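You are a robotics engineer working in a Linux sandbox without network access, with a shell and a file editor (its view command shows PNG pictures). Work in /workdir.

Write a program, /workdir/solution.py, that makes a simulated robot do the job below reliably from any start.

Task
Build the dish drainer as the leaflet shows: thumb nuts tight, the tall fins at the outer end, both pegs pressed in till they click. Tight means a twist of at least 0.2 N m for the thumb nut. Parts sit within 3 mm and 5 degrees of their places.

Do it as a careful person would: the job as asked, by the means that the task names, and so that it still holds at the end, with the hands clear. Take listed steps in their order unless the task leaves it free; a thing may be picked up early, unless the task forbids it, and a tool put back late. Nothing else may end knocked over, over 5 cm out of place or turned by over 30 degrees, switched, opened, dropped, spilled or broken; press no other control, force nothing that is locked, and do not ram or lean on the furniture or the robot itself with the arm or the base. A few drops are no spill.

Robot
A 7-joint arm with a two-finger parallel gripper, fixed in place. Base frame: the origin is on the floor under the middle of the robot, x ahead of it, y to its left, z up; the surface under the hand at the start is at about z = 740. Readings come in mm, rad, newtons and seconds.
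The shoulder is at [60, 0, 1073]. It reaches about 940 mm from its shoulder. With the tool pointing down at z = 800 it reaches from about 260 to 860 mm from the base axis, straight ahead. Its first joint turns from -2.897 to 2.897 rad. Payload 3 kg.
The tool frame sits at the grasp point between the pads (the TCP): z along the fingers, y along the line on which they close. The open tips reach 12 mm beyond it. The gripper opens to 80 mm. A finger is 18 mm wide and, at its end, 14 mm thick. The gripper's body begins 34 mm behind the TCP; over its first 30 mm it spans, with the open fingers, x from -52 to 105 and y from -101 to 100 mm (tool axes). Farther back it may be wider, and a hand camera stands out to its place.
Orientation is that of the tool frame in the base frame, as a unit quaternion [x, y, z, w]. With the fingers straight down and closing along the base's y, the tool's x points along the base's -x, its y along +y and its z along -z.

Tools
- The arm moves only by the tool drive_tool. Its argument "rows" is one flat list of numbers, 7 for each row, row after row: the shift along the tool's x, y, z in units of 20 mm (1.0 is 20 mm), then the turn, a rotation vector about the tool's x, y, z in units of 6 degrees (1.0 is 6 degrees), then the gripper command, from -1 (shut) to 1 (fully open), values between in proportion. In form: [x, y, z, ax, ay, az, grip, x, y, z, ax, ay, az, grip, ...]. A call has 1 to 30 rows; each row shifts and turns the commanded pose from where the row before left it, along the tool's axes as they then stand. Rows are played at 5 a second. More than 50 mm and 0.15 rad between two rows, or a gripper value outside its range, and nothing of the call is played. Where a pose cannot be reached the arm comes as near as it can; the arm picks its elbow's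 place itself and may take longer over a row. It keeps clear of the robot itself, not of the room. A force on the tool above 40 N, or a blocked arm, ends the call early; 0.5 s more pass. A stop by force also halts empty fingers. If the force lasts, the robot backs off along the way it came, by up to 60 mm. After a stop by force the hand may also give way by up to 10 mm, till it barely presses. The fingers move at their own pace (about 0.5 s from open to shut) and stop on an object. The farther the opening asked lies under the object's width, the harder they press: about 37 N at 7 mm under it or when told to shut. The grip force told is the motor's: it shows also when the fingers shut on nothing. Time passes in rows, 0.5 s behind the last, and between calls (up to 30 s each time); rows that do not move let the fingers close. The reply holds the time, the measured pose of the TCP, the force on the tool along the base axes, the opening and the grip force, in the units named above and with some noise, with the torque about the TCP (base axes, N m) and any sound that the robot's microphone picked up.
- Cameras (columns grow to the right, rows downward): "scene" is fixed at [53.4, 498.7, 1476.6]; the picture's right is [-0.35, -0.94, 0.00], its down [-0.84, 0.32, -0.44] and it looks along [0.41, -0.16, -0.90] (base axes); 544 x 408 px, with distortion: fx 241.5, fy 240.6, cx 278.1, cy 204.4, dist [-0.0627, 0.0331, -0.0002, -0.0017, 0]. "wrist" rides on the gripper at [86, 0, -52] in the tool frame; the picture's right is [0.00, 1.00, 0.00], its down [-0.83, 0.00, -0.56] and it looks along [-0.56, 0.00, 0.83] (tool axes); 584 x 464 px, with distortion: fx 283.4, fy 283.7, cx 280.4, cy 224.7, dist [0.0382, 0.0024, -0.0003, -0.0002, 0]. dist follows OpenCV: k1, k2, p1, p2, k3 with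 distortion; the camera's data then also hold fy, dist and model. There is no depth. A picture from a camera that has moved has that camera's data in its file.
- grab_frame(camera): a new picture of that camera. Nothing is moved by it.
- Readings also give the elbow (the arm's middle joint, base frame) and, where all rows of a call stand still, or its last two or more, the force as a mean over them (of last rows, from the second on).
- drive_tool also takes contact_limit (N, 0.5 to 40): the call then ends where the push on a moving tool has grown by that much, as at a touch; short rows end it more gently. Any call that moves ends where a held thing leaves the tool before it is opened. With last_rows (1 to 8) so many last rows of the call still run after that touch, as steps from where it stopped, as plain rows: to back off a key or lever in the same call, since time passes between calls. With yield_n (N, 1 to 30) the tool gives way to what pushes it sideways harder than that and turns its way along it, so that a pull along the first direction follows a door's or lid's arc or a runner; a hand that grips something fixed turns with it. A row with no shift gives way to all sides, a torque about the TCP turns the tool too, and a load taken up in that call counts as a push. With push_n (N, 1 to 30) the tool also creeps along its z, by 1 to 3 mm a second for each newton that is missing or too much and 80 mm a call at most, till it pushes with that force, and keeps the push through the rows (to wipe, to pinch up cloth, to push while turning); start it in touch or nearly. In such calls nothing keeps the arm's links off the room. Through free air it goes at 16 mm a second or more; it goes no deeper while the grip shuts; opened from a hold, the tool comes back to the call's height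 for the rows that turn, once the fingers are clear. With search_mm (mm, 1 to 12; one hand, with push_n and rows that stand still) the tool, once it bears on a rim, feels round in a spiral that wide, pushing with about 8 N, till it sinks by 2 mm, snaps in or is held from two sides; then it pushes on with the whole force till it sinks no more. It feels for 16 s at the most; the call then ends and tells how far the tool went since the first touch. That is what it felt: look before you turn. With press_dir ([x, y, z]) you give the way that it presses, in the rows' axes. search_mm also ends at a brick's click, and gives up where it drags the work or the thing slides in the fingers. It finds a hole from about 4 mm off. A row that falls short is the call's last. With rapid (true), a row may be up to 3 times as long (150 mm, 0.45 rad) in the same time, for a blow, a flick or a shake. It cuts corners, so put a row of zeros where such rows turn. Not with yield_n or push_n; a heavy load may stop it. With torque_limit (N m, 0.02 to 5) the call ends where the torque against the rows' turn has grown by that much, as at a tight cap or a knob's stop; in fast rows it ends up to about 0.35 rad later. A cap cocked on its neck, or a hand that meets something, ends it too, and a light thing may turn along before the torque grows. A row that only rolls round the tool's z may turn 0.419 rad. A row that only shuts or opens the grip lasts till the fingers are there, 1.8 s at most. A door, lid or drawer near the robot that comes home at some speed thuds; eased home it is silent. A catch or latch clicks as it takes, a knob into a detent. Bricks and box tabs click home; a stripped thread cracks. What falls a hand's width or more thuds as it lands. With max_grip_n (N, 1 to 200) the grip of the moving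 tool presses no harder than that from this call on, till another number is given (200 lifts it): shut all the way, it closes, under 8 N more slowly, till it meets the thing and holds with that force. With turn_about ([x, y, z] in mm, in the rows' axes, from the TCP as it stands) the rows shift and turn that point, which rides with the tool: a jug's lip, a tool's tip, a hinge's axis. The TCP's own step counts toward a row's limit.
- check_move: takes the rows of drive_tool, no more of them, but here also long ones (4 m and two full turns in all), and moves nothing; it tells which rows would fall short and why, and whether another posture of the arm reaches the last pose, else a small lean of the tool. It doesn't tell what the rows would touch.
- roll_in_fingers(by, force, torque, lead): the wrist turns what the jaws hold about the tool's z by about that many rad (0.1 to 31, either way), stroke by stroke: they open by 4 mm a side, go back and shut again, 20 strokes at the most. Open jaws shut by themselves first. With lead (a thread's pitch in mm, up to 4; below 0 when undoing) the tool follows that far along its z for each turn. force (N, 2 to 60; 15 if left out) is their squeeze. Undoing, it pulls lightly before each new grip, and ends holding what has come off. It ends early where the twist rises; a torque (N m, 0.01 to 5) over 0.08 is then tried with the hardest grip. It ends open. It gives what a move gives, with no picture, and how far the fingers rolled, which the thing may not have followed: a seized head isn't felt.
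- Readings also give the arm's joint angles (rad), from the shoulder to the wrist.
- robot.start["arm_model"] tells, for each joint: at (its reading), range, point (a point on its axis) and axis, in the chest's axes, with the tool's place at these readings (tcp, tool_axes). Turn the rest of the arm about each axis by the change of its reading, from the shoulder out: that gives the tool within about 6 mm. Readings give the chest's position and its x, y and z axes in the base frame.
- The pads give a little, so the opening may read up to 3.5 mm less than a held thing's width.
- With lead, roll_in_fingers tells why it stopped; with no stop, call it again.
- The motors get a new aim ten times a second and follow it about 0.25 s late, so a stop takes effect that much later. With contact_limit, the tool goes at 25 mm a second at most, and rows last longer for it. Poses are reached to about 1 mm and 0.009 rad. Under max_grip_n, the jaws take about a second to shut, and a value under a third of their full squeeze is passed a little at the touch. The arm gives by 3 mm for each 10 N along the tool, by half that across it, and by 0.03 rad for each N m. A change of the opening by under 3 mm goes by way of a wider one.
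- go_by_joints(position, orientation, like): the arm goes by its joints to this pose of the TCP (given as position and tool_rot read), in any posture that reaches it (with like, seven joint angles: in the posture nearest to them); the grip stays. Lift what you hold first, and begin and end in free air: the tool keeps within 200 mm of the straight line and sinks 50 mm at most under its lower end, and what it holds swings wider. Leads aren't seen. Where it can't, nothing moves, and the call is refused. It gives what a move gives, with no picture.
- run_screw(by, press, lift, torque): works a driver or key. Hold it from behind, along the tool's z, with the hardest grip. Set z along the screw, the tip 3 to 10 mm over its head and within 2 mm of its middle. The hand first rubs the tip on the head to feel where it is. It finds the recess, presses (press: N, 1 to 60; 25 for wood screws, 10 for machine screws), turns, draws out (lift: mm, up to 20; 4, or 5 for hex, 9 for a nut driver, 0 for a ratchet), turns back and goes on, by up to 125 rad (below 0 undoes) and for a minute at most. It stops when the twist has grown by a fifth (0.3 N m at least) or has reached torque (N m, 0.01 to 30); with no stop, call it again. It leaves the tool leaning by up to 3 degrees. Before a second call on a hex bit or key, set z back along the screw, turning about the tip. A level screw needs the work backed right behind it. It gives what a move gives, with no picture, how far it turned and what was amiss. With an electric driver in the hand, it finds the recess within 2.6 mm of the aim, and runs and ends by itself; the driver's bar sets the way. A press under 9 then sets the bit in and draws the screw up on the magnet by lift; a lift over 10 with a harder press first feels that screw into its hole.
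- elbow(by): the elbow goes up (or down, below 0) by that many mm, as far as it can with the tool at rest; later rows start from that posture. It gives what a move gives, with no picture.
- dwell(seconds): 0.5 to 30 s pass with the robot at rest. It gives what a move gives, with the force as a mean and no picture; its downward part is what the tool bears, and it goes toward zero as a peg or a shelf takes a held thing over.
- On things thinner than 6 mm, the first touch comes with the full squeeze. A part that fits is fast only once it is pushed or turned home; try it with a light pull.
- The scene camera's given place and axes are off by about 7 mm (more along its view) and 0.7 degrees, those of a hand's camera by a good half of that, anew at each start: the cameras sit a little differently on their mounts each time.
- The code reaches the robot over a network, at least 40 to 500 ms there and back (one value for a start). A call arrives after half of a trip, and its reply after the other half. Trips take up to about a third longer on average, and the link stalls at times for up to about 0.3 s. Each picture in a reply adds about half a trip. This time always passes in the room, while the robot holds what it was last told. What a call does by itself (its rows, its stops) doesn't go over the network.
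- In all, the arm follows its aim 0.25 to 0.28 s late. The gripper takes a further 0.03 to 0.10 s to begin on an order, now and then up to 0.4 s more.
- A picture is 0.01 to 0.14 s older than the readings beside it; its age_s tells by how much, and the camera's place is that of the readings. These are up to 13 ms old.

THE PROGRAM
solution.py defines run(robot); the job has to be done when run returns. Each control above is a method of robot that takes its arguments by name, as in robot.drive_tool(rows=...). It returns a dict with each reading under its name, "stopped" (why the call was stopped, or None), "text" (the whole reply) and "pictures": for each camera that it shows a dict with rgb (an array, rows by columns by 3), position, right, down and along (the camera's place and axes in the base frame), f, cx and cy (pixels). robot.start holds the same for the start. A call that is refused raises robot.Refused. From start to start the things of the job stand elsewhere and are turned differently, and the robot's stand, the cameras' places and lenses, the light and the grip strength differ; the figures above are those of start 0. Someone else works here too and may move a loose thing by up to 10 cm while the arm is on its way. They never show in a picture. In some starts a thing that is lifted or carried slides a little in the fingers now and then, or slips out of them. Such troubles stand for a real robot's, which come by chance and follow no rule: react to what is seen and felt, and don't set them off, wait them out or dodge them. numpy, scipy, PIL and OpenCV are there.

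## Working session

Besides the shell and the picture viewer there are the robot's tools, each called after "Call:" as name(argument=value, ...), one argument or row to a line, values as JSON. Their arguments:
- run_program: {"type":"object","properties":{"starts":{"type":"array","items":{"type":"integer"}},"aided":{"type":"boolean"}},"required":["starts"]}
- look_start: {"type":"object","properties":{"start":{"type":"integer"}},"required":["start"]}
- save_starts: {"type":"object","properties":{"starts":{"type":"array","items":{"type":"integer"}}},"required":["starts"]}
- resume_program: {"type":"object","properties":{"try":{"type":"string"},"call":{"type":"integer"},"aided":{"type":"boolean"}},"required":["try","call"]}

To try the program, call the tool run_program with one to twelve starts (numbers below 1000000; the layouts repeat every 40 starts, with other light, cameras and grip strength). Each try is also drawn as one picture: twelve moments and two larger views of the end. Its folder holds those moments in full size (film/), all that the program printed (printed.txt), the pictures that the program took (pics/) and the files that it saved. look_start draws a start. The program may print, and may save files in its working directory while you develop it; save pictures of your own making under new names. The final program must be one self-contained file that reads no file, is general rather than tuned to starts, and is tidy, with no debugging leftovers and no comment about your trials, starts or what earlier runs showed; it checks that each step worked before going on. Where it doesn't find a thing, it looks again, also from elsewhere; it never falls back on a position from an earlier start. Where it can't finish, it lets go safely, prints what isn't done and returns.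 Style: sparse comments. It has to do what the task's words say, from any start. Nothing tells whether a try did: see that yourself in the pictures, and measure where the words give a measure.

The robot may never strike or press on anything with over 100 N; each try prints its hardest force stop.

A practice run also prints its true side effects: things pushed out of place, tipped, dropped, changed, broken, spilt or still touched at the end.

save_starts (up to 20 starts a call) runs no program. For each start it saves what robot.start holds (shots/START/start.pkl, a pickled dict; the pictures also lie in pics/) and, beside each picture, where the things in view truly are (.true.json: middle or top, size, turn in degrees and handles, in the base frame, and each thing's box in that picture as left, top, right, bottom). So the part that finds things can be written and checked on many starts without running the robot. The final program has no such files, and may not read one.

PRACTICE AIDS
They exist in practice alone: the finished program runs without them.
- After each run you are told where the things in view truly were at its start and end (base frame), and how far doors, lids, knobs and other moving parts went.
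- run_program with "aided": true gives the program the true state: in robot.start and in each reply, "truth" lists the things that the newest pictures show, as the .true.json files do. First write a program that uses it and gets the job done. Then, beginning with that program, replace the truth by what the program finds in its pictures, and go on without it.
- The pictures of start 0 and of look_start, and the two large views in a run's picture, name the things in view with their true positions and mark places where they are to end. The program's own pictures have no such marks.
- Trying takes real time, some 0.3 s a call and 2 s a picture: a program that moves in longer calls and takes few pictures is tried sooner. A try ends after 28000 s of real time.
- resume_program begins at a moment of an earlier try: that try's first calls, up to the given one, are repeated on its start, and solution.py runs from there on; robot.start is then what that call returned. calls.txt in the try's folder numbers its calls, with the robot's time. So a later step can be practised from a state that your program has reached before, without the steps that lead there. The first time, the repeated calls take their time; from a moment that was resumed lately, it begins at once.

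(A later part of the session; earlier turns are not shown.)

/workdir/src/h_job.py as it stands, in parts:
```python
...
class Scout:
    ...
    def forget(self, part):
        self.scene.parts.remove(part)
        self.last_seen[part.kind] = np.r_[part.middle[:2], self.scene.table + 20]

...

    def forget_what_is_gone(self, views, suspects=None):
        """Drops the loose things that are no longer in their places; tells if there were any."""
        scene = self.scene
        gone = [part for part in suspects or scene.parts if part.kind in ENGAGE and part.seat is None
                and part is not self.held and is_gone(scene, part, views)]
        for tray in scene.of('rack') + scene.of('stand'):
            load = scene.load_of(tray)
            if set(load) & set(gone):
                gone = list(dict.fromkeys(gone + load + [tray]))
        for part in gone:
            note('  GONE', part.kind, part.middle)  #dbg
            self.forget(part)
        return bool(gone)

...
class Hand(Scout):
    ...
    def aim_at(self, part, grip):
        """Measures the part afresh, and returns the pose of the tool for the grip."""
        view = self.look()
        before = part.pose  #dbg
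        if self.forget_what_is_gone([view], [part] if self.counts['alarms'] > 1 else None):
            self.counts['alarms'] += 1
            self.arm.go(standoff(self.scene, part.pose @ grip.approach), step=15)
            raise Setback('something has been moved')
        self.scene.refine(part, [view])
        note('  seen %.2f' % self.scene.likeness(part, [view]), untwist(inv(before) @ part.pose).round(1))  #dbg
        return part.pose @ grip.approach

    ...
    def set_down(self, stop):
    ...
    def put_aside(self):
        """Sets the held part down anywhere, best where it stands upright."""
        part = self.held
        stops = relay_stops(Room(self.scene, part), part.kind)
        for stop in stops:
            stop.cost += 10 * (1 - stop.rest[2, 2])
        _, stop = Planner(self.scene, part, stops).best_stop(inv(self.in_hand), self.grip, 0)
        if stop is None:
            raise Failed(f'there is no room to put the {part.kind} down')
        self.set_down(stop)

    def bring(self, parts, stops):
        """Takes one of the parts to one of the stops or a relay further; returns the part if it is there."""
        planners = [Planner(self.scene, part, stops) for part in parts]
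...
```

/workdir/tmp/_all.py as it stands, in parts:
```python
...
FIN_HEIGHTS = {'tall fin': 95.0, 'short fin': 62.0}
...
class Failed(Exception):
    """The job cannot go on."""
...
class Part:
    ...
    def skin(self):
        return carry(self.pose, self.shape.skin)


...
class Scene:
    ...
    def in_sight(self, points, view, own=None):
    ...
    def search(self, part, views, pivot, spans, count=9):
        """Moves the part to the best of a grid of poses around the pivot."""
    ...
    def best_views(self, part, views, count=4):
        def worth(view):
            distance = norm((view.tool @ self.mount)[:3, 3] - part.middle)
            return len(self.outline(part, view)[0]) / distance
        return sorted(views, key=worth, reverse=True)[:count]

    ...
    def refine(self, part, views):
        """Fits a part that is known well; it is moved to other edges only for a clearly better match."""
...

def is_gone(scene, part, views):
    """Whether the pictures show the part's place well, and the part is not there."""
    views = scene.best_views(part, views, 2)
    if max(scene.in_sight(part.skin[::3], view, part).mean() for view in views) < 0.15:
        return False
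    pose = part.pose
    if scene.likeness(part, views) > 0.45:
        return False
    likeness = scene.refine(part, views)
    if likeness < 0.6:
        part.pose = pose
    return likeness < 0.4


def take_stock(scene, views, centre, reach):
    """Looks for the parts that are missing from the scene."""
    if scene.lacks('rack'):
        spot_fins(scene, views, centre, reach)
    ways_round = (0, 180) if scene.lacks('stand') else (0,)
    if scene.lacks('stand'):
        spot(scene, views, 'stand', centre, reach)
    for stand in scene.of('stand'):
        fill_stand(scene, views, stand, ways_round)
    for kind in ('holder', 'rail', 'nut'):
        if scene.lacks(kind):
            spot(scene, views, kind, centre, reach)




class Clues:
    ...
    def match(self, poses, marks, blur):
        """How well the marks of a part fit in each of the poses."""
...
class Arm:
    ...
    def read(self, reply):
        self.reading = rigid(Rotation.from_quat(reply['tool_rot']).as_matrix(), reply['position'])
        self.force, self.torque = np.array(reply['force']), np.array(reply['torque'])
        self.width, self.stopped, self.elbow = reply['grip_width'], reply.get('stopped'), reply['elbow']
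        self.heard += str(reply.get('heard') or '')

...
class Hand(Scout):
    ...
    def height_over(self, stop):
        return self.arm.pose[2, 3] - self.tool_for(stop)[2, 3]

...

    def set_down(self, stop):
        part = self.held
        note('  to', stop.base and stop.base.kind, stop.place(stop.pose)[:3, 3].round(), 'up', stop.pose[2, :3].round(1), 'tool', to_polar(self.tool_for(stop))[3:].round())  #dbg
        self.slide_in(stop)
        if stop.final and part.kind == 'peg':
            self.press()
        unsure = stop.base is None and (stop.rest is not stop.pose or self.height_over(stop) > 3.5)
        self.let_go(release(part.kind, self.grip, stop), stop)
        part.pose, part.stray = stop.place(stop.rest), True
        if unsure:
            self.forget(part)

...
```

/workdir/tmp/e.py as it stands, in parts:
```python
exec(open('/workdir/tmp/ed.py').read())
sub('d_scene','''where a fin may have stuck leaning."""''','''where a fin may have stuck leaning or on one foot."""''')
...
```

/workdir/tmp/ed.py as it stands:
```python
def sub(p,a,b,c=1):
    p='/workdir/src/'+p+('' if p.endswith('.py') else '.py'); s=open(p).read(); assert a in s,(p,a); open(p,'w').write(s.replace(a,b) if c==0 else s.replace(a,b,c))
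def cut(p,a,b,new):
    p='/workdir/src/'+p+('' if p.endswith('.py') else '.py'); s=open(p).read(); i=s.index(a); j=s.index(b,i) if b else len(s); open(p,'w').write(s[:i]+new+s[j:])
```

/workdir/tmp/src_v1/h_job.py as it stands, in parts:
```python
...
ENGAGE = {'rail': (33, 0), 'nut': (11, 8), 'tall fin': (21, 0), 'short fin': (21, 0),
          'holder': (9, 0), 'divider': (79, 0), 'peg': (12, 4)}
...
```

```bash
cd /workdir && cat src/b_shapes.py
```

```text
class Shape:
    """Edges to look for, convex solids that hide things, and coloured points on the surface."""

    def __init__(self, colour, step=4.0):
        self.colour, self.step = colour, step
        self.points, self.tangents, self.skin = (np.zeros((0, 3)) for _ in range(3))
        self.paint = np.zeros(0, object)
        self.curves, self.solids = [], []

    def line(self, a, b, step=None):
        a, b = np.array(a, float), np.array(b, float)
        length = norm(b - a)
        count, spare = max(1, round(length / (step or self.step))), min(1.0, length / 3)
        along = spare + (length - 2 * spare) * (np.arange(count) + 0.5) / count
        self.points = np.vstack([self.points, a + np.outer(along / length, b - a)])
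        self.tangents = np.vstack([self.tangents, np.tile((b - a) / length, (count, 1))])

    def loop(self, corners, z):
        for a, b in zip(corners, np.roll(corners, 1, 0)):
            self.line((*a, z), (*b, z))

    def circle(self, x, y, z, radius, count):
        self.loop(ring(x, y, radius / np.cos(np.pi / count), count), z)

    def prism(self, corners, z0, z1, colour=None, pose=np.eye(4), step=5.0):
        sides = np.roll(corners, -1, 0) - corners
        normals = np.c_[sides[:, 1], -sides[:, 0]] / norm(sides, axis=1)[:, None]
        limits = (normals * corners).sum(1)
        planes = np.r_[np.c_[normals, 0 * limits, -limits], [[0, 0, 1, -z1], [0, 0, -1, z0]]]
        self.solids.append(planes @ inv(pose))
        rim = np.vstack([a + np.outer(spaced(0, norm(d), step)[:-1] / norm(d), d)
                         for a, d in zip(corners, sides)])
        spans = [spaced(low, high, step) for low, high in zip(corners.min(0), corners.max(0))]
        grid = np.array(list(itertools.product(*spans)))
        grid = grid[(grid @ normals.T - limits).max(1) < -1]
        layers = [(rim, z) for z in spaced(z0, z1, step)] + [(grid, z0), (grid, z1)]
        skin = np.vstack([np.c_[flat, np.full(len(flat), z)] for flat, z in layers])
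        self.skin = np.vstack([self.skin, carry(pose, skin)])
        self.paint = np.r_[self.paint, [colour or self.colour] * len(skin)]
        self.low, self.high = self.skin.min(0), self.skin.max(0)
        self.middle, self.inner = (self.low + self.high) / 2, self.skin.clip(self.low + 2, self.high - 2)

    def block(self, x0, x1, y0, y1, z0, z1, colour=None):
        self.prism(oblong(x0, x1, y0, y1), z0, z1, colour)
        self.loop(oblong(x0, x1, y0, y1), z1)

    def rod(self, x, y, radius, z0, z1, colour=None, bare=(0.0, 0.0)):
        self.prism(ring(x, y, radius - 0.1, 10), z0, z1, colour)
        self.curves.append((ring(x, y, radius, 60), spaced(z0 + bare[0], z1 - bare[1], self.step), frame()))

    def edges(self, eye):
        """Edge points and their directions, with the outlines of curved faces as seen from the eye."""
        points, tangents = [self.points], [self.tangents]
        for profile, heights, pose in self.curves:
            rays = (profile - (eye @ pose[:3, :3])[:2]) @ (1, 1j)
            bearing = np.angle(rays / (rays.mean() + 1e-9))
            for end in (bearing.argmin(), bearing.argmax()) if np.ptp(bearing) < 2.8 else ():
                points.append(carry(pose, np.c_[np.tile(profile[end], (len(heights), 1)), heights]))
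                tangents.append(np.tile(pose[:3, 2], (len(heights), 1)))
        return np.vstack(points), np.vstack(tangents)

    def hides(self, points, eye, grow):
        rays, middle = eye - points, self.middle
        along = np.clip(((middle - points) * rays).sum(1) / (rays * rays).sum(1), 0, 1)
        miss = norm(points + along[:, None] * rays - middle, axis=1)
        near = np.flatnonzero(miss < norm(self.high - middle) + 3)
        hidden = np.zeros(len(points), bool)
        for planes in self.solids if len(near) else []:
            rate = rays[near] @ planes[:, :3].T
            rate[rate == 0] = 1e-9
            cut = (grow - planes[:, 3] - points[near] @ planes[:, :3].T) / rate
            enter = np.where(rate < 0, cut, 0).max(1)
            hidden[near] |= np.maximum(enter, 0) < np.minimum(np.where(rate > 0, cut, 1).min(1), 1)
        return hidden


def slab_shape():
    shape = Shape('pale', 5.0)
    shape.block(-195, 195, -80, 80, -SLAB_THICKNESS, 0)
    for x, y in STUDS:
        shape.rod(x, y, 3.0, 0, STUD_HEIGHT, 'any', bare=(6, 4))
    for x, y in SOCKETS:
        shape.circle(x, y, 0, 8.2, 16)
    x, y = FRAME
    for a, b in ((51, 30), (55.8, 34.8)):
        shape.loop(oblong(x - a, x + a, y - b, y + b), 9)
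    for side in (-1, 1):
        shape.prism(oblong(-2.4, 2.4, -34.8, 34.8) + (x + 53.4 * side, y), 0, 9, 'grey')
        shape.prism(oblong(-51, 51, -2.4, 2.4) + (x, y + 32.4 * side), 0, 9, 'grey')
    return shape


def rail_shape():
    shape = Shape('wood')
    floor = 12.2
    cuts = [-115.5] + [x + side for x in NOTCHES for side in (-5.5, 5.5)] + [115.5]
    shape.prism(oblong(-115.5, 115.5, -10, 10), 0, floor)
    shape.loop(oblong(-115.5, 115.5, -10, 10), 0)
    for x0, x1 in zip(cuts[::2], cuts[1::2]):
        shape.block(x0, x1, -10, 10, floor, RAIL_HEIGHT)
    for y in (-10, 10):
        for x0, x1 in zip(cuts[1::2], cuts[2::2]):
            shape.line((x0, y, floor), (x1, y, floor))
        for x in cuts:
            shape.line((x, y, floor * (abs(x) < 100)), (x, y, RAIL_HEIGHT))
    for x, z in itertools.product(HOLES, (0, RAIL_HEIGHT)):
        shape.circle(x, 0, z, 3.2, 10)
    return shape


def nut_shape():
    shape = Shape('teal')
    for z, radius, count in ((15.8, 12.2, 24), (15.8, 3.1, 10), (5, 12.2, 24), (0, 7.9, 16), (0, 3.1, 10)):
        shape.circle(0, 0, z, radius, count)
    shape.rod(0, 0, 12.3, 5, 15.8, bare=(2, 2))
    shape.rod(0, 0, 7.9, 0, 5, bare=(1, 1))
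    return shape


def fin_shape(height):
    shape = Shape('wood')
    arch = ring(0, 0, 1, 192)[:97] * (66, 30) + (0, height - 30)
    foot = [(-66, 0)] + [(y + dy, z) for y in RAIL_SIDES for dy, z in
                         ((-10.8, 0), (-10.8, 10.6), (10.8, 10.6), (10.8, 0))] + [(66, 0)]
    outline = np.vstack([arch[::4], foot])
    for x in (-5, 5):
        for a, b in zip(outline, np.roll(outline, 1, 0)):
            shape.line((x, *a), (x, *b))
    for y in (-66, 66):
        shape.line((-5, y, 0), (5, y, 0), step=1.2)
    upright = frame(yaw=90, roll=90)
    shape.curves.append((np.vstack([arch, (-66, 0), (66, 0)]), np.linspace(-4, 4, 7), upright))
    shape.prism(np.vstack([arch[::8], (-66, 10.6), (66, 10.6)]), -5, 5, pose=upright)
    for y0, y1 in ((-66, -55.8), (-34.2, 34.2), (55.8, 66)):
        shape.prism(oblong(-5, 5, y0, y1), 0, 10.6)
    return shape


def holder_shape():
    shape = Shape('grey')
    for side in (-1, 1):
        for inset, z in ((0, 82), (3, 82), (0, 0)):
            shape.line((-43, side * (29 - inset), z), (43, side * (29 - inset), z))
            shape.line((side * (50 - inset), -22, z), (side * (50 - inset), 22, z))
        shape.prism(oblong(-47, 47, -1.5, 1.5) + (0, side * 27.5), 0, 82)
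        shape.prism(oblong(-1.5, 1.5, -26, 26) + (side * 48.5, 0), 0, 82)
    shape.prism(oblong(-47, 47, -26, 26), 0, 3, step=8.0)
    corners = np.vstack([ring(x, y, 7, 32) for x, y in oblong(-43, 43, -22, 22)])
    shape.curves.append((corners, spaced(4, 78, 5), frame()))
    return shape


def divider_shape():
    shape = Shape('teal')
    corners = oblong(-2.5, 2.5, -25, 25)
    shape.prism(corners, 0, 102)
    for z in (0, 102):
        for side in (-1, 1):
            shape.line((2.5 * side, -25, z), (2.5 * side, 25, z))
            shape.line((-2.5, 25 * side, z), (2.5, 25 * side, z), step=1.0)
    for corner in corners:
        shape.line((*corner, 0), (*corner, 102))
    return shape


def peg_shape():
    shape = Shape('wood')
    shape.rod(0, 0, 4.2, 0, 12, 'any', bare=(2, 2))
    shape.rod(0, 0, 7.5, 12, 104.4, bare=(4, 4))
    shape.rod(0, 0, 8.47, 104.4, 119, 'teal', bare=(2, 3))
    shape.prism(ring(0, 0, 3.5, 10), 119, 124.2, 'teal')
    for z, radius in ((0, 4.2), (12, 7.5), (104.4, 8.47)):
        shape.circle(0, 0, z, radius, 16)
    return shape


def rack_shape():
    shape = Shape('wood', 5.0)
    shape.block(-110, 110, -68, 68, 0, 8)
    for x in np.arange(-3, 4) * 34.0:
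        shape.prism(oblong(max(x - 11, -110), min(x + 11, 110), -20, 20), 8, 24)
    return shape


def stand_shape():
    shape = Shape('wood', 5.0)
    shape.block(-85, 85, -32, 32, 0, 18)
    for x in (-63, -49):
        shape.block(x - 3.5, x + 3.5, -25, 25, 18, 36)
    for _, x, _ in STAND_SLOTS[1:]:
        shape.circle(x, 0, 18, 5.6, 16)
    return shape


LEAFLET = frame(z=4, pitch=30)


def leaflet_shape():
    shape = Shape('pale', 8.0)
    corners = carry(LEAFLET, [(0, -211, 0), (0, 211, 0), (0, 211, 302), (0, -211, 302)])
    for a, b in zip(corners, np.roll(corners, 1, 0)):
        shape.line(a, b)
    shape.prism(oblong(0, 4, -211, 211), 0, 302, pose=LEAFLET, step=9.0)
    return shape


SHAPES = {'slab': slab_shape(), 'rail': rail_shape(), 'nut': nut_shape(),
          'holder': holder_shape(), 'divider': divider_shape(), 'peg': peg_shape(),
          'rack': rack_shape(), 'stand': stand_shape(), 'leaflet': leaflet_shape(),
          **{kind: fin_shape(height) for kind, height in FIN_HEIGHTS.items()}}


ROUND = ('nut', 'peg')
# These stand loosely in a slot or a hole, and may lean there.
SLOTTED = (*FIN_HEIGHTS, 'divider', 'peg')
# Pitch and roll of the ways in which each part can lie.
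RESTS = {kind: [(0, 0), (90, 0), (-90, 0)] for kind in STOCK}
RESTS['nut'] += [(180, 0)]
RESTS['rail'] = RESTS['holder'] = RESTS['nut'] + [(0, 90), (0, -90)]
# How far above its seat a part first meets the drainer.
ENGAGE = {'rail': 33, 'nut': 11, 'tall fin': 21, 'short fin': 21, 'holder': 9, 'divider': 79, 'peg': 11.4}


def resting(kind, pitch=0.0, roll=0.0, lift=0.0):
    pose = frame(pitch=pitch, roll=roll)
    skin = carry(pose, SHAPES[kind].skin)
    return shifted(pose, (*-(skin.min(0) + skin.max(0))[:2] / 2, lift - skin[:, 2].min()))


@functools.lru_cache(None)
def twins(kind):
    """The turns that leave a part looking the same."""
    turns = [frame(yaw=yaw) for yaw in range(0, 360, 15 if kind in ROUND else 180)]
    return turns + [turn @ frame(z=102, roll=180) for turn in turns if kind == 'divider']


FLARE = 0.48


def finger_shape(width):
    """Both fingers in the tool frame: straight tips, flaring out further back."""
    shape = Shape('any')
    for yaw in (0, 180):
        pose = frame(yaw=yaw) @ frame(y=width / 2, yaw=90, roll=90)
        shape.prism(oblong(0, 15, -7, 12), -10, 10, pose=pose, step=30)
        shape.prism(np.array([(8, -50), (35, -50), (15, -7), (3, -7)]), -11, 11, pose=pose, step=30)
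    return shape


BODY_BOXES = np.array([[(-24, -101, -50), (24, 101, -34)], [(-32, -102, -105), (32, 102, -50)],
                       [(70, -22, -85), (113, 22, -44)], [(30, -22, -115), (95, 22, -70)],
                       [(-56, -22, -105), (-30, 22, -49)], [(-56, -56, -260), (56, 56, -100)]])


class Part:
    def __init__(self, kind, pose):
        self.kind, self.shape, self.pose = kind, SHAPES[kind], pose
        self.seat, self.stray = None, False

    @property
    def middle(self):
        return carry(self.pose, self.shape.middle)

    @property
    def skin(self):
        return carry(self.pose, self.shape.skin)
```

```bash
cd /workdir && cat > tmp/seen.py <<'E'
import glob,re,sys,collections,numpy as np
S=collections.defaultdict(list); H=collections.defaultdict(list); low=[]
for f in sorted(glob.glob('runs/0[23]*_start*/log.txt')):
    if int(f[5:8])<int(sys.argv[1]): continue
    kind=None;n=0;p=None
    for l in open(f):
        m=re.match(r'\s*\d+ pick (\w+(?: fin)?) ',l)
        if m: kind=m[1]; n=0; prev=None
        m=re.search(r'\[p(\d+)\]',l)
        if m: p=m[1]
        m=re.search(r'seen ([\d.]+) (.*)',l)
        if m:
            v=float(m[1]); S[kind,min(n,1)].append(v); n+=1
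            if v<0.72: low.append((kind,n,v,prev,f[5:-8],p,m[2]))
            prev=v
        m=re.search(r'in hand ((?:[\d.]+ ){5})',l)
        if m:
            v=max(map(float,m[1].split())); H[kind].append(v)
            if v<0.55: low.append((kind,'hand',v,None,f[5:-8],p,''))
for k in sorted(S): print(k,len(S[k]),np.percentile(S[k],[0,1,5,20,50]).round(2))
for k in sorted(H): print('hand',k,len(H[k]),np.percentile(H[k],[0,1,5,20,50]).round(2))
for x in sorted(low,key=lambda x:(x[0],str(x[1]),x[2])): print(*x)
E
python3 tmp/seen.py 25 | head -150
```

```text
('divider', 0) 51 [0.73 0.74 0.76 0.85 0.92]
('divider', 1) 49 [0.56 0.63 0.78 0.83 0.91]
('holder', 0) 51 [0.6  0.61 0.64 0.7  0.76]
('holder', 1) 51 [0.47 0.5  0.6  0.66 0.73]
('nut', 0) 153 [0.78 0.83 0.85 0.88 0.91]
('nut', 1) 153 [0.74 0.75 0.77 0.79 0.84]
('peg', 0) 94 [0.42 0.62 0.72 0.81 0.88]
('peg', 1) 94 [0.44 0.57 0.73 0.84 0.92]
('rail', 0) 157 [0.57 0.85 0.94 0.97 0.98]
('rail', 1) 131 [0.52 0.58 0.86 0.9  0.92]
('short fin', 0) 213 [0.64 0.8  0.93 0.99 1.  ]
('short fin', 1) 213 [0.54 0.84 0.9  0.99 1.  ]
('tall fin', 0) 204 [0.41 0.87 0.95 1.   1.  ]
('tall fin', 1) 204 [0.5  0.83 0.95 1.   1.  ]
hand divider 26 [0.86 0.86 0.88 0.92 0.96]
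hand holder 23 [0.26 0.32 0.55 0.59 0.66]
hand nut 95 [0.61 0.69 0.79 0.82 0.88]
hand peg 46 [0.41 0.6  0.91 0.95 0.97]
hand rail 87 [0.25 0.28 0.47 0.73 0.77]
hand short fin 124 [0.64 0.73 0.81 0.88 0.93]
hand tall fin 120 [0.59 0.7  0.82 0.89 0.94]
divider 2 0.56 0.76 026_start100 0321 [-0.1  0.1  2.4  0.6 -0.2  0. ]
divider 2 0.71 0.74 028_start116 0913 [ 0.  -0.1  0.   0.   0.  -0.2]
holder 1 0.6 None 028_start116 0744 [-0.5  0.1 -0.1 -0.   0.   0.4]
holder 1 0.62 None 027_start105 0595 [-0.4 -0.4 -0.  -0.  -0.  -0.5]
holder 1 0.64 None 027_start113 0677 [ 0.7 -1.1 -0.   0.   0.   2.7]
holder 1 0.64 None 029_start150 0752 [ 1.4  0.5  0.1  0.  -0.   0.5]
holder 1 0.64 None 029_start157 0654 [-1.9  0.6 -0.2  0.  -0.  -0.1]
holder 1 0.65 None 027_start110 0724 [ 2.1 -0.9  0.  -0.  -0.   2.1]
holder 1 0.68 None 028_start117 0788 [ 0.5  0.2  0.1 -0.   0.  -0. ]
holder 1 0.68 None 028_start123 0751 [ 0.7 -0.8 -0.1 -0.  -0.  -0.3]
holder 1 0.69 None 026_start80 0188 [-0.4 -2.2 -0.  -0.   0.   0.3]
holder 1 0.69 None 028_start117 0840 [ 0.3  0.6  0.2 -0.   0.  -0.2]
holder 1 0.7 None 026_start92 0538 [ 0.1 -0.2  0.  -0.  -0.  -0. ]
holder 1 0.71 None 026_start99 0209 [ 0.9  0.  -0.1  0.  -0.  -0.4]
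holder 2 0.47 0.6 028_start116 0746 [-0.2 -1.1 -0.  -0.1  0.   1.1]
holder 2 0.53 0.68 028_start117 0790 [-0.3  0.3  0.1 -0.   0.   0. ]
holder 2 0.59 0.64 027_start113 0679 [ 0.2  0.2  0.2 -0.   0.   0.2]
holder 2 0.61 0.68 028_start123 0753 [-0.3 -0.2 -0.1 -0.  -0.   0.1]
holder 2 0.63 0.7 026_start92 0540 [ 0.1 -0.2  0.  -0.  -0.  -0. ]
holder 2 0.64 0.62 027_start105 0597 [ 0.9  0.1 -0.1  0.   0.   0.3]
holder 2 0.64 0.64 029_start157 0656 [ 0.  0. -0. -0. -0. -0.]
holder 2 0.65 0.75 026_start94 0266 [ 0.4 -0.1 -0.1  0.  -0.  -0.1]
holder 2 0.65 0.65 027_start110 0726 [ 0.8  0.5  0.3  0.   0.  -0.2]
holder 2 0.65 0.73 028_start121 0928 [-0.6  0.1  0.1 -0.   0.   0.1]
holder 2 0.66 0.69 028_start117 0842 [ 0.1 -0.1  0.1 -0.   0.   0.1]
holder 2 0.66 0.75 028_start120 0923 [-0.2 -0.1  0.1 -0.  -0.  -0.1]
holder 2 0.68 0.72 026_start87 0193 [-0.   0.2 -0.1 -0.   0.  -0.1]
holder 2 0.68 0.72 029_start129 0626 [-0.2  0.6 -0.  -0.   0.  -0.3]
holder 2 0.69 0.74 027_start111 0598 [-0.1  0.3  0.2  0.   0.  -0. ]
holder 2 0.7 0.78 026_start97 0244 [ 0.4  0.2 -0.  -0.  -0.   0.1]
holder 2 0.7 0.76 027_start106 0681 [-0.   0.1 -0.   0.   0.  -0. ]
holder 2 0.7 0.76 028_start118 0707 [ 0.7  0.1 -0.  -0.  -0.  -0.1]
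holder 2 0.7 0.83 029_start163 0705 [-0.  -0.   0.2  0.  -0.   0. ]
holder 2 0.71 0.69 026_start80 0190 [ 0.2 -0.1  0.2 -0.   0.   0.1]
holder 2 0.71 0.73 029_start131 0660 [ 0.  -0.2  0.   0.   0.  -0.1]
holder hand 0.26 None 028_start116 0752 
peg 1 0.42 None 026_start96 0489 [-0.1  1.3 -0.   0.  -0.   0. ]
peg 1 0.64 None 028_start114 0895 [ 0.3  0.   0.  -0.  -0.   0. ]
peg 1 0.67 None 026_start87 0299 [ 0.3 -0.2 -0.   0.  -0.   0. ]
peg 1 0.7 None 028_start123 0822 [ 0.7 -0.  -0.   0.  -0.   0. ]
peg 1 0.71 None 026_start95 0369 [ 0.   0.1 -0.1 -0.   0.   0. ]
peg 2 0.44 0.42 026_start96 0491 [-0.  -0.5 -0.   0.  -0.   0. ]
peg 2 0.58 0.64 028_start114 0897 [ 0.1  0.1 -0.   0.  -0.  -0. ]
peg hand 0.41 None 028_start114 0903 
rail 1 0.57 None 031_start139 0075 [-0.9 -0.3  0.  -0.  -0.  -0.8]
rail 2 0.52 0.99 031_start139 0023 [-1.8  5.8 -0.  -0.   0.  -0.1]
rail 2 0.52 0.57 031_start139 0077 [-0.1  0.   0.1 -0.   0.   0. ]
rail hand 0.25 None 031_start139 0041 
rail hand 0.28 None 031_start139 0029 
rail hand 0.29 None 031_start139 0053 
rail hand 0.29 None 031_start139 0066 
rail hand 0.45 None 031_start139 0095 
rail hand 0.53 None 028_start121 0097 
short fin 1 0.64 None 026_start92 0370 [-0.3  0.6 -0.   0.   0.  -0.3]
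short fin 2 0.54 0.64 026_start92 0372 [-0.4 -3.4 -0.  -0.  -0.   0. ]
tall fin 1 0.41 None 026_start96 0124 [-0.3  0.1  0.  -0.  -0.   0. ]
tall fin 1 0.45 None 026_start97 0103 [-5.   0.3  0.   0.  -0.   2.3]
tall fin 2 0.5 0.41 026_start96 0126 [-4.9  0.5  0.   0.  -0.   2.4]
tall fin 2 0.61 0.45 026_start97 0105 [-4.9 -0.   0.  -0.  -0.  -1.6]
```

```bash
cd /workdir && cp -r src tmp/src_v6 && cat tmp/ed.py && grep -h -A3 "GONE" runs/02[5-9]_start*/log.txt | grep -E "GONE|found|fallen|rack" | head -60
```

```text
def sub(p,a,b,c=1):
    p='/workdir/src/'+p+('' if p.endswith('.py') else '.py'); s=open(p).read(); assert a in s,(p,a); open(p,'w').write(s.replace(a,b) if c==0 else s.replace(a,b,c))
def cut(p,a,b,new):
    p='/workdir/src/'+p+('' if p.endswith('.py') else '.py'); s=open(p).read(); i=s.index(a); j=s.index(b,i) if b else len(s); open(p,'w').write(s[:i]+new+s[j:])
  75   GONE rail [348.5 220.  751.5]
 280   GONE short fin [251.8 583.1 779.9]
 280   GONE short fin [179.7 655.2 779.8]
 280   GONE tall fin [131.8 703.1 796.3]
 280   GONE short fin [155.9 679.2 779.8]
 280   GONE rack [191.8 643.2 752.8]
 296   GONE tall fin [114.2 720.2 796.1]
 296   GONE short fin [234.7 598.7 779.6]
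 296   GONE short fin [162.7 671.  779.5]
 296   GONE short fin [138.7 695.4 779.5]
 296   GONE rack [174.7 659.1 752.5]
 573   GONE holder [778.4 424.9 781.8]
 573   GONE short fin [773.1 391.3 853.9]
1119   GONE short fin [ 749.5 -137.   771.8]
 112   GONE rail [292.4 362.8 750.9]
 109   GONE rail [368.1 180.8 750.8]
 188   GONE tall fin [357.9 576.7 795.6]
 188   GONE short fin [410.1 533.3 779. ]
 188   GONE short fin [331.9 598.6 779. ]
 188   GONE short fin [306.1 620.6 779.1]
 188   GONE tall fin [280.1 642.5 795.7]
 188   GONE rack [345.  587.7 752.1]
 188   rack [345.3 587.8 752. ] ['s', 's', 's', 't']
 273   GONE short fin [332.3 598.8 778.9]
 273   GONE short fin [410.  532.7 778.9]
 273   GONE short fin [306.4 620.6 779.1]
 273   GONE tall fin [280.4 642.6 795.6]
 273   GONE rack [345.3 587.8 752. ]
 273   rack [345.4 587.9 752. ] ['s', 's', 's', 't']
 345   GONE short fin [332.3 598.9 778.8]
 345   GONE short fin [410.  532.8 779. ]
 345   GONE short fin [306.4 620.8 779. ]
 345   GONE tall fin [280.4 642.7 795.5]
 345   GONE rack [345.4 587.9 752. ]
 345   rack [345.2 587.8 752.2] ['s', 's', 's', 't']
 437   GONE tall fin [391.6 589.9 800.9]
 437   GONE short fin [410.  532.9 779.2]
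 437   GONE short fin [332.3 598.8 779.1]
 437   GONE short fin [306.4 620.7 779.3]
 437   GONE tall fin [280.3 642.8 795.8]
 437   GONE rack [345.2 587.8 752.2]
 814   GONE short fin [409.7 532.7 779.1]
 814   GONE short fin [314.7 615.  779.3]
 814   GONE rack [345.1 587.4 752. ]
 291   GONE short fin [285.9 591.9 779.2]
 291   GONE short fin [230.1 677.1 779.1]
 291   GONE tall fin [192.7 734.  795.6]
 291   GONE short fin [211.5 705.4 779.1]
 291   GONE rack [239.4 662.9 752.1]
 607   GONE peg [634.4  14.9 808.2]
 607   GONE peg [654.3 -37.5 808.2]
 607   GONE divider [642.9  33.6 805.5]
 607   GONE stand [634.   14.7 758.1]
 607   found stand [634.4  14.5 758. ] 0.66
 607   found peg [654.5 -37.6 808.2] 0.86
 607   found peg [646.6   1.9 808.2] 0.42
 657   GONE peg [646.6   1.9 808.2]
 657   GONE peg [654.5 -37.6 808.2]
 657   GONE divider [643.1  33.6 805.2]
 657   GONE stand [634.4  14.5 758. ]
```

```bash
cd /workdir && cat src/g_plan.py
```

```text
HEADROOM = 140.0


def gap(points, boxes):
    """The least distance between the points and the boxes; negative if a point is inside."""
    low, high = boxes.min((0, 1)) - 30, boxes.max((0, 1)) + 30
    for axis in (2, 0, 1):
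        points = points[(points[:, axis] > low[axis]) & (points[:, axis] < high[axis])]
    out = abs(points[:, None] - boxes.mean(1)) - (boxes[:, 1] - boxes[:, 0]) / 2
    return (norm(np.maximum(out, 0), axis=2) + np.minimum(out.max(2), 0)).min(initial=30.0)


def lowest(pose, boxes):
    return pose[2, 3] + (boxes * pose[2, :3]).min(1).sum(1).min()


def finger_boxes(opening):
    return np.array([[(-9, side * opening / 2, -36), (9, side * (opening / 2 + 14), 12)] for side in (1, -1)])


def finger_gap(points, opening):
    sideways = abs(points[:, 1]) + FLARE * np.clip(points[:, 2] + 6, -25, 0)
    return gap(np.c_[points[:, 0], sideways, points[:, 2]], finger_boxes(opening)[:1])


def standoff(scene, tool):
    """The pose from which the tool comes in along its own axis."""
    return tool @ frame(z=-np.clip(scene.table + HEADROOM - tool[2, 3], 64, 125))


class Room:
    """The free space around the known parts, leaving out the one that is handled."""

    def __init__(self, scene, without=None):
        self.scene, self.table, self.without = scene, scene.table, without
        self.cloud = np.vstack([np.zeros((0, 3))]
                               + [part.skin for part in scene.parts if part is not without])
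        self.cloud = self.cloud[self.cloud[:, 2] > scene.table + 2]
        self.tall = cKDTree(self.cloud[self.cloud[:, 2] > scene.table + 60])
        self.cells = {}

    def around(self, tool):
        middle = tool[:3, 3] - 90 * tool[:3, 2]
        cell = tuple(np.round(middle / 40))
        if cell not in self.cells:
            self.cells[cell] = self.cloud[norm(self.cloud - 40 * np.array(cell), axis=1) < 230]
        return self.cells[cell]

    def gaps(self, tool, opening, load=None, margin=1.0):
        """The room left to the fingers and the load, and to the rest of the hand and the arm."""
        near = lowest(tool, finger_boxes(opening)) - self.table + 2
        far = lowest(tool, BODY_BOXES) - self.table
        joints = posture(tool, margin) if min(near, far) > 0 else None
        if joints is None:
            return -99.0, -99.0
        points = carry(inv(tool), self.around(tool))
        near = min(near, finger_gap(points, opening))
        if load is not None:
            pose, box = tool @ load[0], np.array([[load[1].low, load[1].high]])
            near = min(near, gap(carry(inv(pose), self.cloud), box), lowest(pose, box) - self.table)
        elbow, wrist, hub, _ = joints
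        links = np.array([hub, wrist, 0.8 * wrist + 0.2 * elbow, 0.6 * wrist + 0.4 * elbow])
        arm = min(self.tall.query(links, distance_upper_bound=110)[0].min(), links[:, 2].min() - self.table)
        return near, min(far, gap(points, BODY_BOXES), arm - 70)

    def crowding(self, tool, opening):
        """A cost for the lack of room on the way in to this pose, and for an awkward wrist."""
        cost = 0.0
        for pose in (tool, standoff(self.scene, tool), tool @ frame(z=-40), tool @ frame(z=-16)):
            fingers, body = self.gaps(pose, opening)
            if fingers < 0.3 or body < 3:
                return np.inf
            cost = max(cost, 6 * ramp(fingers, 5, 0) ** 2 + 6 * ramp(body, 22, 0) ** 2)
        return cost + abs(to_polar(tool)[3] - 20) / 400 + angle(tool[:3, 2], -UP) / 25

    def route(self, start, goal, opening, load=None):
        """Poses that swing round the robot, as low as the things on the way allow."""
        a, b = unwound(start), unwound(goal)
        level = max(a[2], b[2], self.table + (HEADROOM + 12 if load is None else 0))
        stride, swing = (42, 7.5) if load is None else (26, 6)
        best, most = None, -np.inf
        for extra, radius in sorted(itertools.product(range(0, 351, 25), (900, 680, 560, 440)),
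                                    key=lambda way: way[0] - way[1] / 4):
            stops = [a, a.copy(), b.copy(), b]
            for stop in stops[1:3]:
                stop[1:3] = min(stop[1], radius), level + extra
            poses = []
            for p, q in zip(stops, stops[1:]):
                length = norm((q - p)[:3] * (np.radians(max(p[1], q[1])), 1, 1))
                turn = norm((q - p)[3:] + (q - p)[0] * np.eye(3)[0])
                count = int(np.ceil(max(length / stride, turn / swing)))
                poses += [from_polar(*(p + (q - p) * (i + 1) / count)) for i in range(count)]
            spare = np.inf
            for pose in poses:
                near = min(norm(pose[:3, 3] - end[:3, 3]) for end in (start, goal))
                spare = min(spare, min(self.gaps(pose, opening, load, 0.0)) - min(20, 2 + near / 4))
                if spare <= most:
                    break
            if spare >= 0:
                return poses or [goal]
            if spare > most:
                best, most = poses, spare
        return best if most > -15 else None

    def sweep(self, tool):
        """A range through which the upright hand may turn here, as wide as there is room for."""
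        turns = np.arange(-90.0, 171.0, 5.0)
        room = np.array([self.gaps(from_polar(*to_polar(tool)[:3], turn), 34)[1] for turn in turns])
        for margin, enough in ((18, 120), (14, 90), (10, 55), (7, 35), (4, 15)):
            ends = np.flatnonzero(np.diff(np.r_[False, room > margin, False])).reshape(-1, 2)
            low, high = max(turns[ends - (0, 1)], key=np.ptp, default=(0, 0))
            if high - low >= enough:
                spare = max(0, high - low - 180) / 2
                return low + spare, high - spare
        raise Failed('there is no room to turn a nut')


class Grip:
    """A way to hold a part. The tool may come in askew: the closing fingers then turn the part."""

    def __init__(self, pose, approach, width, opening, cost):
        self.pose, self.approach = pose, approach
        self.width, self.opening, self.cost = width, opening, cost


def pinches(kind):
    """Each spot to grip by: the part's rest, the place, heading and width, and the ways to come in.

    A way is the play of the fingers, and the angles by which they lean and are turned.
    """
    def leaning(play, slant):
        return [(play, slant, 0), (play, -slant, 0)]

    square, flat = [(14, 0, 0), (6, 0, 0)], resting(kind, 90)
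    plate = leaning(8, 6) + leaning(22, 18) + leaning(30, 33)
    if kind == 'rail':
        return [(resting(kind, 0, roll), (x, 0, 0), 0, 22 if roll == 90 else 20, square + leaning(16, 20))
                for roll in (0, 90, 180) for x in (0, 27, -27, 54, -54, 84, -84)]
    if kind == 'nut':
        return [(resting(kind, pitch), (x, 0, 0), 0, 24.5, square) for pitch in (0, 90, 180) for x in (0, 5, -5)]
    if kind in FIN_HEIGHTS:
        height = FIN_HEIGHTS[kind]
        edge = [(frame(), (0, y, height - 3 * (height > 80) - y * y / 270), 90, 10,
                 [(8, 0, 0), (3.5, 0, 0)] + plate + leaning(40, 45)) for y in (0, 25, -25, 48, -48)]
        foot = [(flat, (0.5 - height / 2, 0, 0), 0, 68.4, [(7.6, 0, 0)] + leaning(9, 12))]
        return edge + foot + [(flat, (0, 0, 0), 90, height, [(14, 0, 0)] + leaning(17, 25))] * (height < 70)
    if kind == 'holder':
        wall = [(16, 0, 0), (24, 0, 26), (24, 0, -26)] + leaning(24, 15) + leaning(30, 25)
        return ([(resting(kind, pitch), (x, 0, z), 0, 58, [(18, 0, 0), (8, 0, 0)] + leaning(21, 10))
                 for pitch, z in ((0, 70), (90, 88), (180, 70)) for x in (0, 25, -25)]
                + [(frame(), (48.5, y, z), 90, 3, wall) for y, z in ((0, 74), (8, 77), (-8, 77))]
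                + [(frame(), (x, 27.5, 76), 0, 3, wall) for x in (27, -27)]
                + [(resting(kind, 0, 90), (x, -37, 28), 90, 3, wall[:1]) for x in (48.5, -48.5)])
    if kind == 'divider':
        return [(frame(), (0, 0, 94), 90, 5, square + plate)] + [
            (flat, (x, 0, 0), 0, 50, square + leaning(18, 20)) for x in (43, 0)]
    return [(frame(), (0, 0, 112), 0, 16.8, square + leaning(20, 20)),
            (flat, (50, 0, 0), 0, 16.8, square)] + [(flat, (x, 0, 0), 0, 15, square) for x in (30, 0, -30)]


@functools.lru_cache(None)
def grips(kind):
    skin, found = SHAPES[kind].skin, []
    for (rest, (x, y, z), yaw, width, ways), back, pitch in itertools.product(
            pinches(kind), (0, 180), (0, 12, -12, 24, -24, 36, -36, 48, -48)):
        ground = 3.0 if np.ptp(skin @ rest[2, :3]) > 12 else 1.2
        tips = 12 * np.cos(np.radians(pitch)) + 9 * np.sin(np.radians(abs(pitch)))
        spot, tool = inv(rest) @ frame(x, y, max(z, ground + tips), yaw + back), frame(pitch=pitch) @ HAND_DOWN
        for rank, (play, slant, turn) in enumerate(ways):
            approach = spot @ frame(yaw=turn) @ tool @ frame(roll=slant)
            cost = abs(pitch) / 9 + np.hypot(x, y) / 20 + abs(slant + turn) / 4 + 1.5 * (rank > 0)
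            body = min(gap(carry(inv(pose), skin), BODY_BOXES) for pose in (spot @ tool, approach))
            if body > 4 and finger_gap(carry(inv(approach), skin), width + play) > 0.3:
                found.append(Grip(spot @ tool, approach, width, width + play, cost))
    return found


class Stop:
    """A pose, on another part or in the room, in which a held part may be let go."""

    def __init__(self, base, pose, engage=0.0, cost=0.0, rest=None, lean=0.0):
        self.base, self.pose, self.engage, self.cost, self.lean = base, pose, engage, cost, lean
        self.rest = pose if rest is None else rest
        self.final = base is not None and base.kind == 'slab'

    def place(self, pose):
        return pose if self.base is None else self.base.pose @ pose


def seat_stops(slab, kind, seat):
    """Ways to reach a seat, by the lean of the part and the height at which sliding in ends."""
    ways = {'nut': [(0, 5.7)], 'peg': [(0, 5.4)], 'divider': [(0, 0), (0, 10)],
            'short fin': [(0, 0), (3, 0.5), (5, 1.5), (7, 3), (9, 4), (11, 4)]}.get(kind, [(0, 0)])
    return [Stop(slab, seat @ frame(z=16 + height, pitch=lean) @ frame(z=-16) @ twin,
                 ENGAGE[kind] - height, rank, seat, lean)
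            for rank, (lean, height) in enumerate(ways) for twin in twins(kind)]


def rim_stops(holder, kind):
    """A fin that is held by its foot can be stood up across the holder's rim."""
    return [Stop(holder, frame(x, 0, 82) @ twin) for x in (-34, 34) for twin in twins(kind)]


def free_patches(room):
    """A few roomy points on the table, within easy reach."""
    grid = np.array([from_polar(azimuth, radius, 0, 0)[:2, 3]
                     for azimuth in range(-60, 121, 2) for radius in range(320, 700, 15)])
    inside = np.array([cv2.pointPolygonTest(room.scene.border, tuple(point), True) for point in grid])
    space, headroom = (cKDTree(cloud[:, :2]).query(grid)[0] for cloud in (room.cloud, room.tall.data))
    merit = np.minimum(space, 60) + 0.3 * np.minimum(headroom, 220) + np.minimum(inside, 50)
    merit[(inside < 10) | (space < 25)] = 0
    for _ in range(5):
        if merit.max() > 0:
            best = grid[merit.argmax()]
            merit[norm(grid - best, axis=1) < 100] = 0
            yield best


def relay_stops(room, kind):
    """Where a part can be set down to be taken with another grip."""
    scene, stops = room.scene, []
    for stand, (fitting, x, z) in itertools.product(scene.of('stand'), STAND_SLOTS):
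        if kind == fitting:
            stops += [Stop(stand, frame(x, 0, z) @ twin, 12 if kind == 'peg' else 18) for twin in twins(kind)]
    for holder in scene.loose('holder'):
        if kind in FIN_HEIGHTS and holder.pose[2, 2] > 0.999:
            stops += rim_stops(holder, kind)
    for patch, (pitch, roll) in itertools.product(free_patches(room), RESTS[kind]):
        if kind in ('peg', 'divider') and not pitch:
            continue
        # A nut is too low to be turned a full quarter in one grip, and is left to tip the rest.
        for yaw, short in itertools.product(range(0, 360, 30), (0, 17, -17) if kind == 'nut' else (0,)):
            place = frame(*patch, scene.table, yaw)
            stops.append(Stop(None, place @ resting(kind, pitch + short, roll), 0, abs(short) / 4,
                              place @ resting(kind, pitch, roll) if short else None))
    free, others = [], {}
    for stop in stops:
        if stop.base not in others:
            others[stop.base] = cKDTree(np.vstack(
                [part.skin for part in scene.parts if part not in (stop.base, room.without)]))
        skin = carry(stop.place(stop.pose), SHAPES[kind].skin[::5])
        if others[stop.base].query(skin, distance_upper_bound=9)[0].min() > 9:
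            free.append(stop)
    return free


class Planner:
    """Chooses the grips, and the relays between them, that bring a part to one of its last stops."""

    def __init__(self, scene, part, last_stops):
        self.room, self.kind, self.known = Room(scene, part), part.kind, {}
        self.last_stops = sorted(last_stops, key=lambda stop: stop.cost)
        self.grips = sorted(grips(part.kind), key=lambda grip: grip.cost)

    def remember(self, key, compute):
            self.known[key] = compute()

    def crowding(self, tool, opening):
        if tool[2, 2] > 0.01 or abs(tool[2, 1]) > 0.6:
            return np.inf
        key = (*np.round(tool[:3].ravel(), 2) + 0.0, opening)
        return self.remember(key, lambda: self.room.crowding(tool, opening))

    def can_grip(self, pose):
        return any(self.crowding(pose @ twin @ grip.approach, grip.opening) < np.inf
                   for grip in self.grips for twin in twins(self.kind))

    def best_grip(self, pose, relays):
        """The least cost of going on from a pose with so many relays, the grip, and the pose to grip."""
        best, poses = (np.inf, None, None), [pose @ twin for twin in twins(self.kind)]
        for grip in self.grips:
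            if grip.cost + 14 * relays >= best[0]:
                break
            if self.known.get((grip, relays)) == np.inf:
                continue
            for twin in poses:
                cost = grip.cost + self.crowding(twin @ grip.approach, grip.opening)
                if cost + 14 * relays < best[0]:
                    cost += self.remember((grip, relays), lambda: self.best_stop(grip.pose, grip, relays)[0])
                    best = min(best, (cost, grip, twin), key=lambda way: way[0])
        return best

    def onward(self, relays):
        """The relay stops from which the part can go on, the least costly first."""
        stops = self.remember('stops', lambda: relay_stops(self.room, self.kind))
        costs = [stop.cost + self.remember((stop.place(stop.rest).tobytes(), relays), lambda: self.best_grip(
            stop.place(stop.rest), relays)[0]) for stop in stops]
        return sorted((way for way in zip(costs, stops) if way[0] < np.inf), key=lambda way: way[0])

    def best_stop(self, hold, grip, relays):
        """The least cost of going on with the part in the hand, and where to take it."""
        if relays:
            ways = self.remember(relays, lambda: self.onward(relays - 1))
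        else:
            ways = [(stop.cost, stop) for stop in self.last_stops]
        best = np.inf, None
        for cost, stop in ways:
            if cost + 3 * relays >= best[0]:
                break
            cost += self.crowding(stop.place(stop.pose) @ hold, release(self.kind, grip, stop))
            best = min(best, (cost, stop), key=lambda way: way[0])
        return best


def release(kind, grip, stop):
    """How far the fingers open at a stop."""
    return min(grip.opening, grip.width + (3.5 if kind in FIN_HEIGHTS and stop.final else 9))


def press_spot(room, part, shift):
    """A pose in which the shut fingers touch the part's top and have room for the shift, if any."""
    skin = part.skin
    spots = part.middle[:2] + np.vstack([(0, 0), ring(0, 0, 14, 6), ring(0, 0, 30, 10)])
    for spot, turn in itertools.product(spots, (20, 65, -25, 110, -70, 155, 0, 45, -45, 90)):
        distances = norm(skin[:, :2] - spot, axis=1)
        if distances.min() < 4:
            tool = from_polar(*to_polar(frame(*spot))[:2], skin[distances < 13, 2].max() + 12, turn)
            if all(room.crowding(shifted(tool, share * shift), 0) < np.inf for share in spaced(0, 1, 0.25)):
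                return tool
    return None


def plan_drag(scene, part):
    """Where to press on a part, and the shift that takes it to the most room."""
    room, skin = Room(scene, part), part.skin
    solid, plan = cKDTree(room.cloud), cKDTree(room.cloud[:, :2])
    shifts = []
    for bearing in range(0, 360, 15):
        contacts = np.sum(solid.query(skin[::4])[0] < 3)
        for length in range(10, 121, 10):
            shift = frame(yaw=bearing)[:3, 0] * length
            if np.sum(solid.query(skin[::4] + shift)[0] < 3) > contacts + 0.02 * len(skin[::4]):
                break
            middle = part.middle + shift
            space = min(plan.query((skin[::4] + shift)[:, :2])[0].min(), 30)
            outside = min(0, cv2.pointPolygonTest(scene.border, tuple(middle[:2]), True))
            far = max(0, abs(norm((middle - SHOULDER)[:2]) - 520) - 160)
            shifts.append((space + (outside - far) / 3 - length / 20, shift))
    for _, shift in sorted(shifts, key=lambda way: -way[0]):
        tool = press_spot(room, part, shift)
        if tool is not None:
            return tool, shift
    raise Setback(f'no way was found to pick up the {part.kind}')
```

```bash
cd /workdir && python3 - <<'E'
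exec(open('/workdir/tmp/ed.py').read())
cut('e_find','def is_gone(','def take_stock','''def is_gone(scene, part, views, strict):
    """Whether the pictures show the part's place well, and the part is not there."""
    views = scene.best_views(part, views, 2)
    if max(scene.in_sight(part.skin[::3], view, part).mean() for view in views) < 0.15:
        return False
    # A long part that has been slid along itself still matches by half.
    pose, enough = part.pose, 0.72 if strict and part.kind in ('rail', *FIN_HEIGHTS) else 0.4
    if scene.likeness(part, views) > enough + 0.05:
        return False
    likeness = scene.refine(part, views)
    if likeness < 0.6:
        part.pose = pose
    return likeness < enough


''')
cut('h_job','    def forget_what_is_gone(','        for tray in scene.of','''    def forget_what_is_gone(self, views, target=None):
        """Drops the loose things that are no longer in their places; tells if there were any."""
        scene, wary = self.scene, self.counts['alarms'] < 2
        gone = [part for part in (scene.parts if wary or target is None else [target])
                if part.kind in ENGAGE and part.seat is None and part is not self.held
                and is_gone(scene, part, views, wary and part is target)]
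''')
sub('h_job',"if self.forget_what_is_gone([view], [part] if self.counts['alarms'] > 1 else None):","if self.forget_what_is_gone([view], part):")
sub('h_job','''            raise Failed(f'there is no room to put the {part.kind} down')
        self.set_down(stop)
''','''            raise Failed(f'there is no room to put the {part.kind} down')
        self.set_down(stop)
        if part in self.scene.parts:
            self.forget(part)
''')
sub('h_job','"""Sets the held part down anywhere, best where it stands upright."""','"""Sets the held part down anywhere, best upright; it is looked for afresh before the next try."""')
E
grep -n "def let_go" -A 22 src/h_job.py; cat build.py
```

```text
316:    def let_go(self, opening, stop=None):
317-        arm = self.arm
318-        arm.jaws(opening)
319-        self.held = None
320-        if stop and stop.lean:
321-            # A fin that went in leaning can stick so; the finger tips brush it upright.
322-            pivot = rigid(stop.base.pose[:3, :3], arm.aim[:3, 3] + 30 * UP)
323-            arm.go(pivot @ frame(pitch=0.75 * stop.lean) @ inv(pivot) @ arm.aim, turn=1.5, contact_limit=8)
324-        arm.go(arm.aim @ frame(z=-24), step=6)
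325-        arm.go(arm.aim @ frame(z=-40), step=20, still=2)
326-
327-    def tool_for(self, stop, height=0.0):
328-        return shifted(stop.place(stop.pose) @ inv(self.in_hand), height * UP)
329-
330-    def height_over(self, stop):
331-        return self.arm.pose[2, 3] - self.tool_for(stop)[2, 3]
332-
333-    def is_down(self, stop):
334-        self.check_hold()
335-        note('  down', (self.arm.pose - self.tool_for(stop))[:3, 3].round(1), self.arm.force, (self.arm.stopped or '')[8:40])  #dbg
336-        slack = 15.0 if stop.base is None else 2.0 if self.held.kind == 'nut' else 3.5
337-        return self.height_over(stop) < slack
338-
import sys,glob,re
# build.py -> final; build.py dev [tail.py] -> with logging
src=''.join(open(f).read() for f in sorted(glob.glob('/workdir/src/[a-w]_*.py')))
if len(sys.argv)>1:
    src+=open('/workdir/src/x_common.py').read()+open('/workdir/src/y_dev.py').read()
    if len(sys.argv)>2: src+=open(sys.argv[2]).read()
else: src=''.join(l for l in src.splitlines(True) if '#dbg' not in l)
open('/workdir/solution.py','w').write(src.rstrip()+'\n')
compile(src,'solution.py','exec')
```

```bash
cd /workdir && python3 - <<'E'
exec(open('/workdir/tmp/ed.py').read())
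sub('h_job','''        self.set_down(stop)
        if part in self.scene.parts:
            self.forget(part)
''','''        self.set_down(stop, doubtful=True)
''')
sub('h_job','"""Sets the held part down anywhere, best upright; it is looked for afresh before the next try."""','"""Sets the held part down anywhere, best where it stands upright."""')
sub('h_job','def set_down(self, stop):','def set_down(self, stop, doubtful=False):')
sub('h_job','unsure = stop.base is None and (stop.rest is not stop.pose or self.height_over(stop) > 3.5)','doubtful = doubtful or stop.rest is not stop.pose or self.height_over(stop) > 3.5')
sub('h_job','''        if unsure:
''','''        if doubtful and stop.base is None:
''')
E
python3 build.py dev
```

```text
(no output)
```

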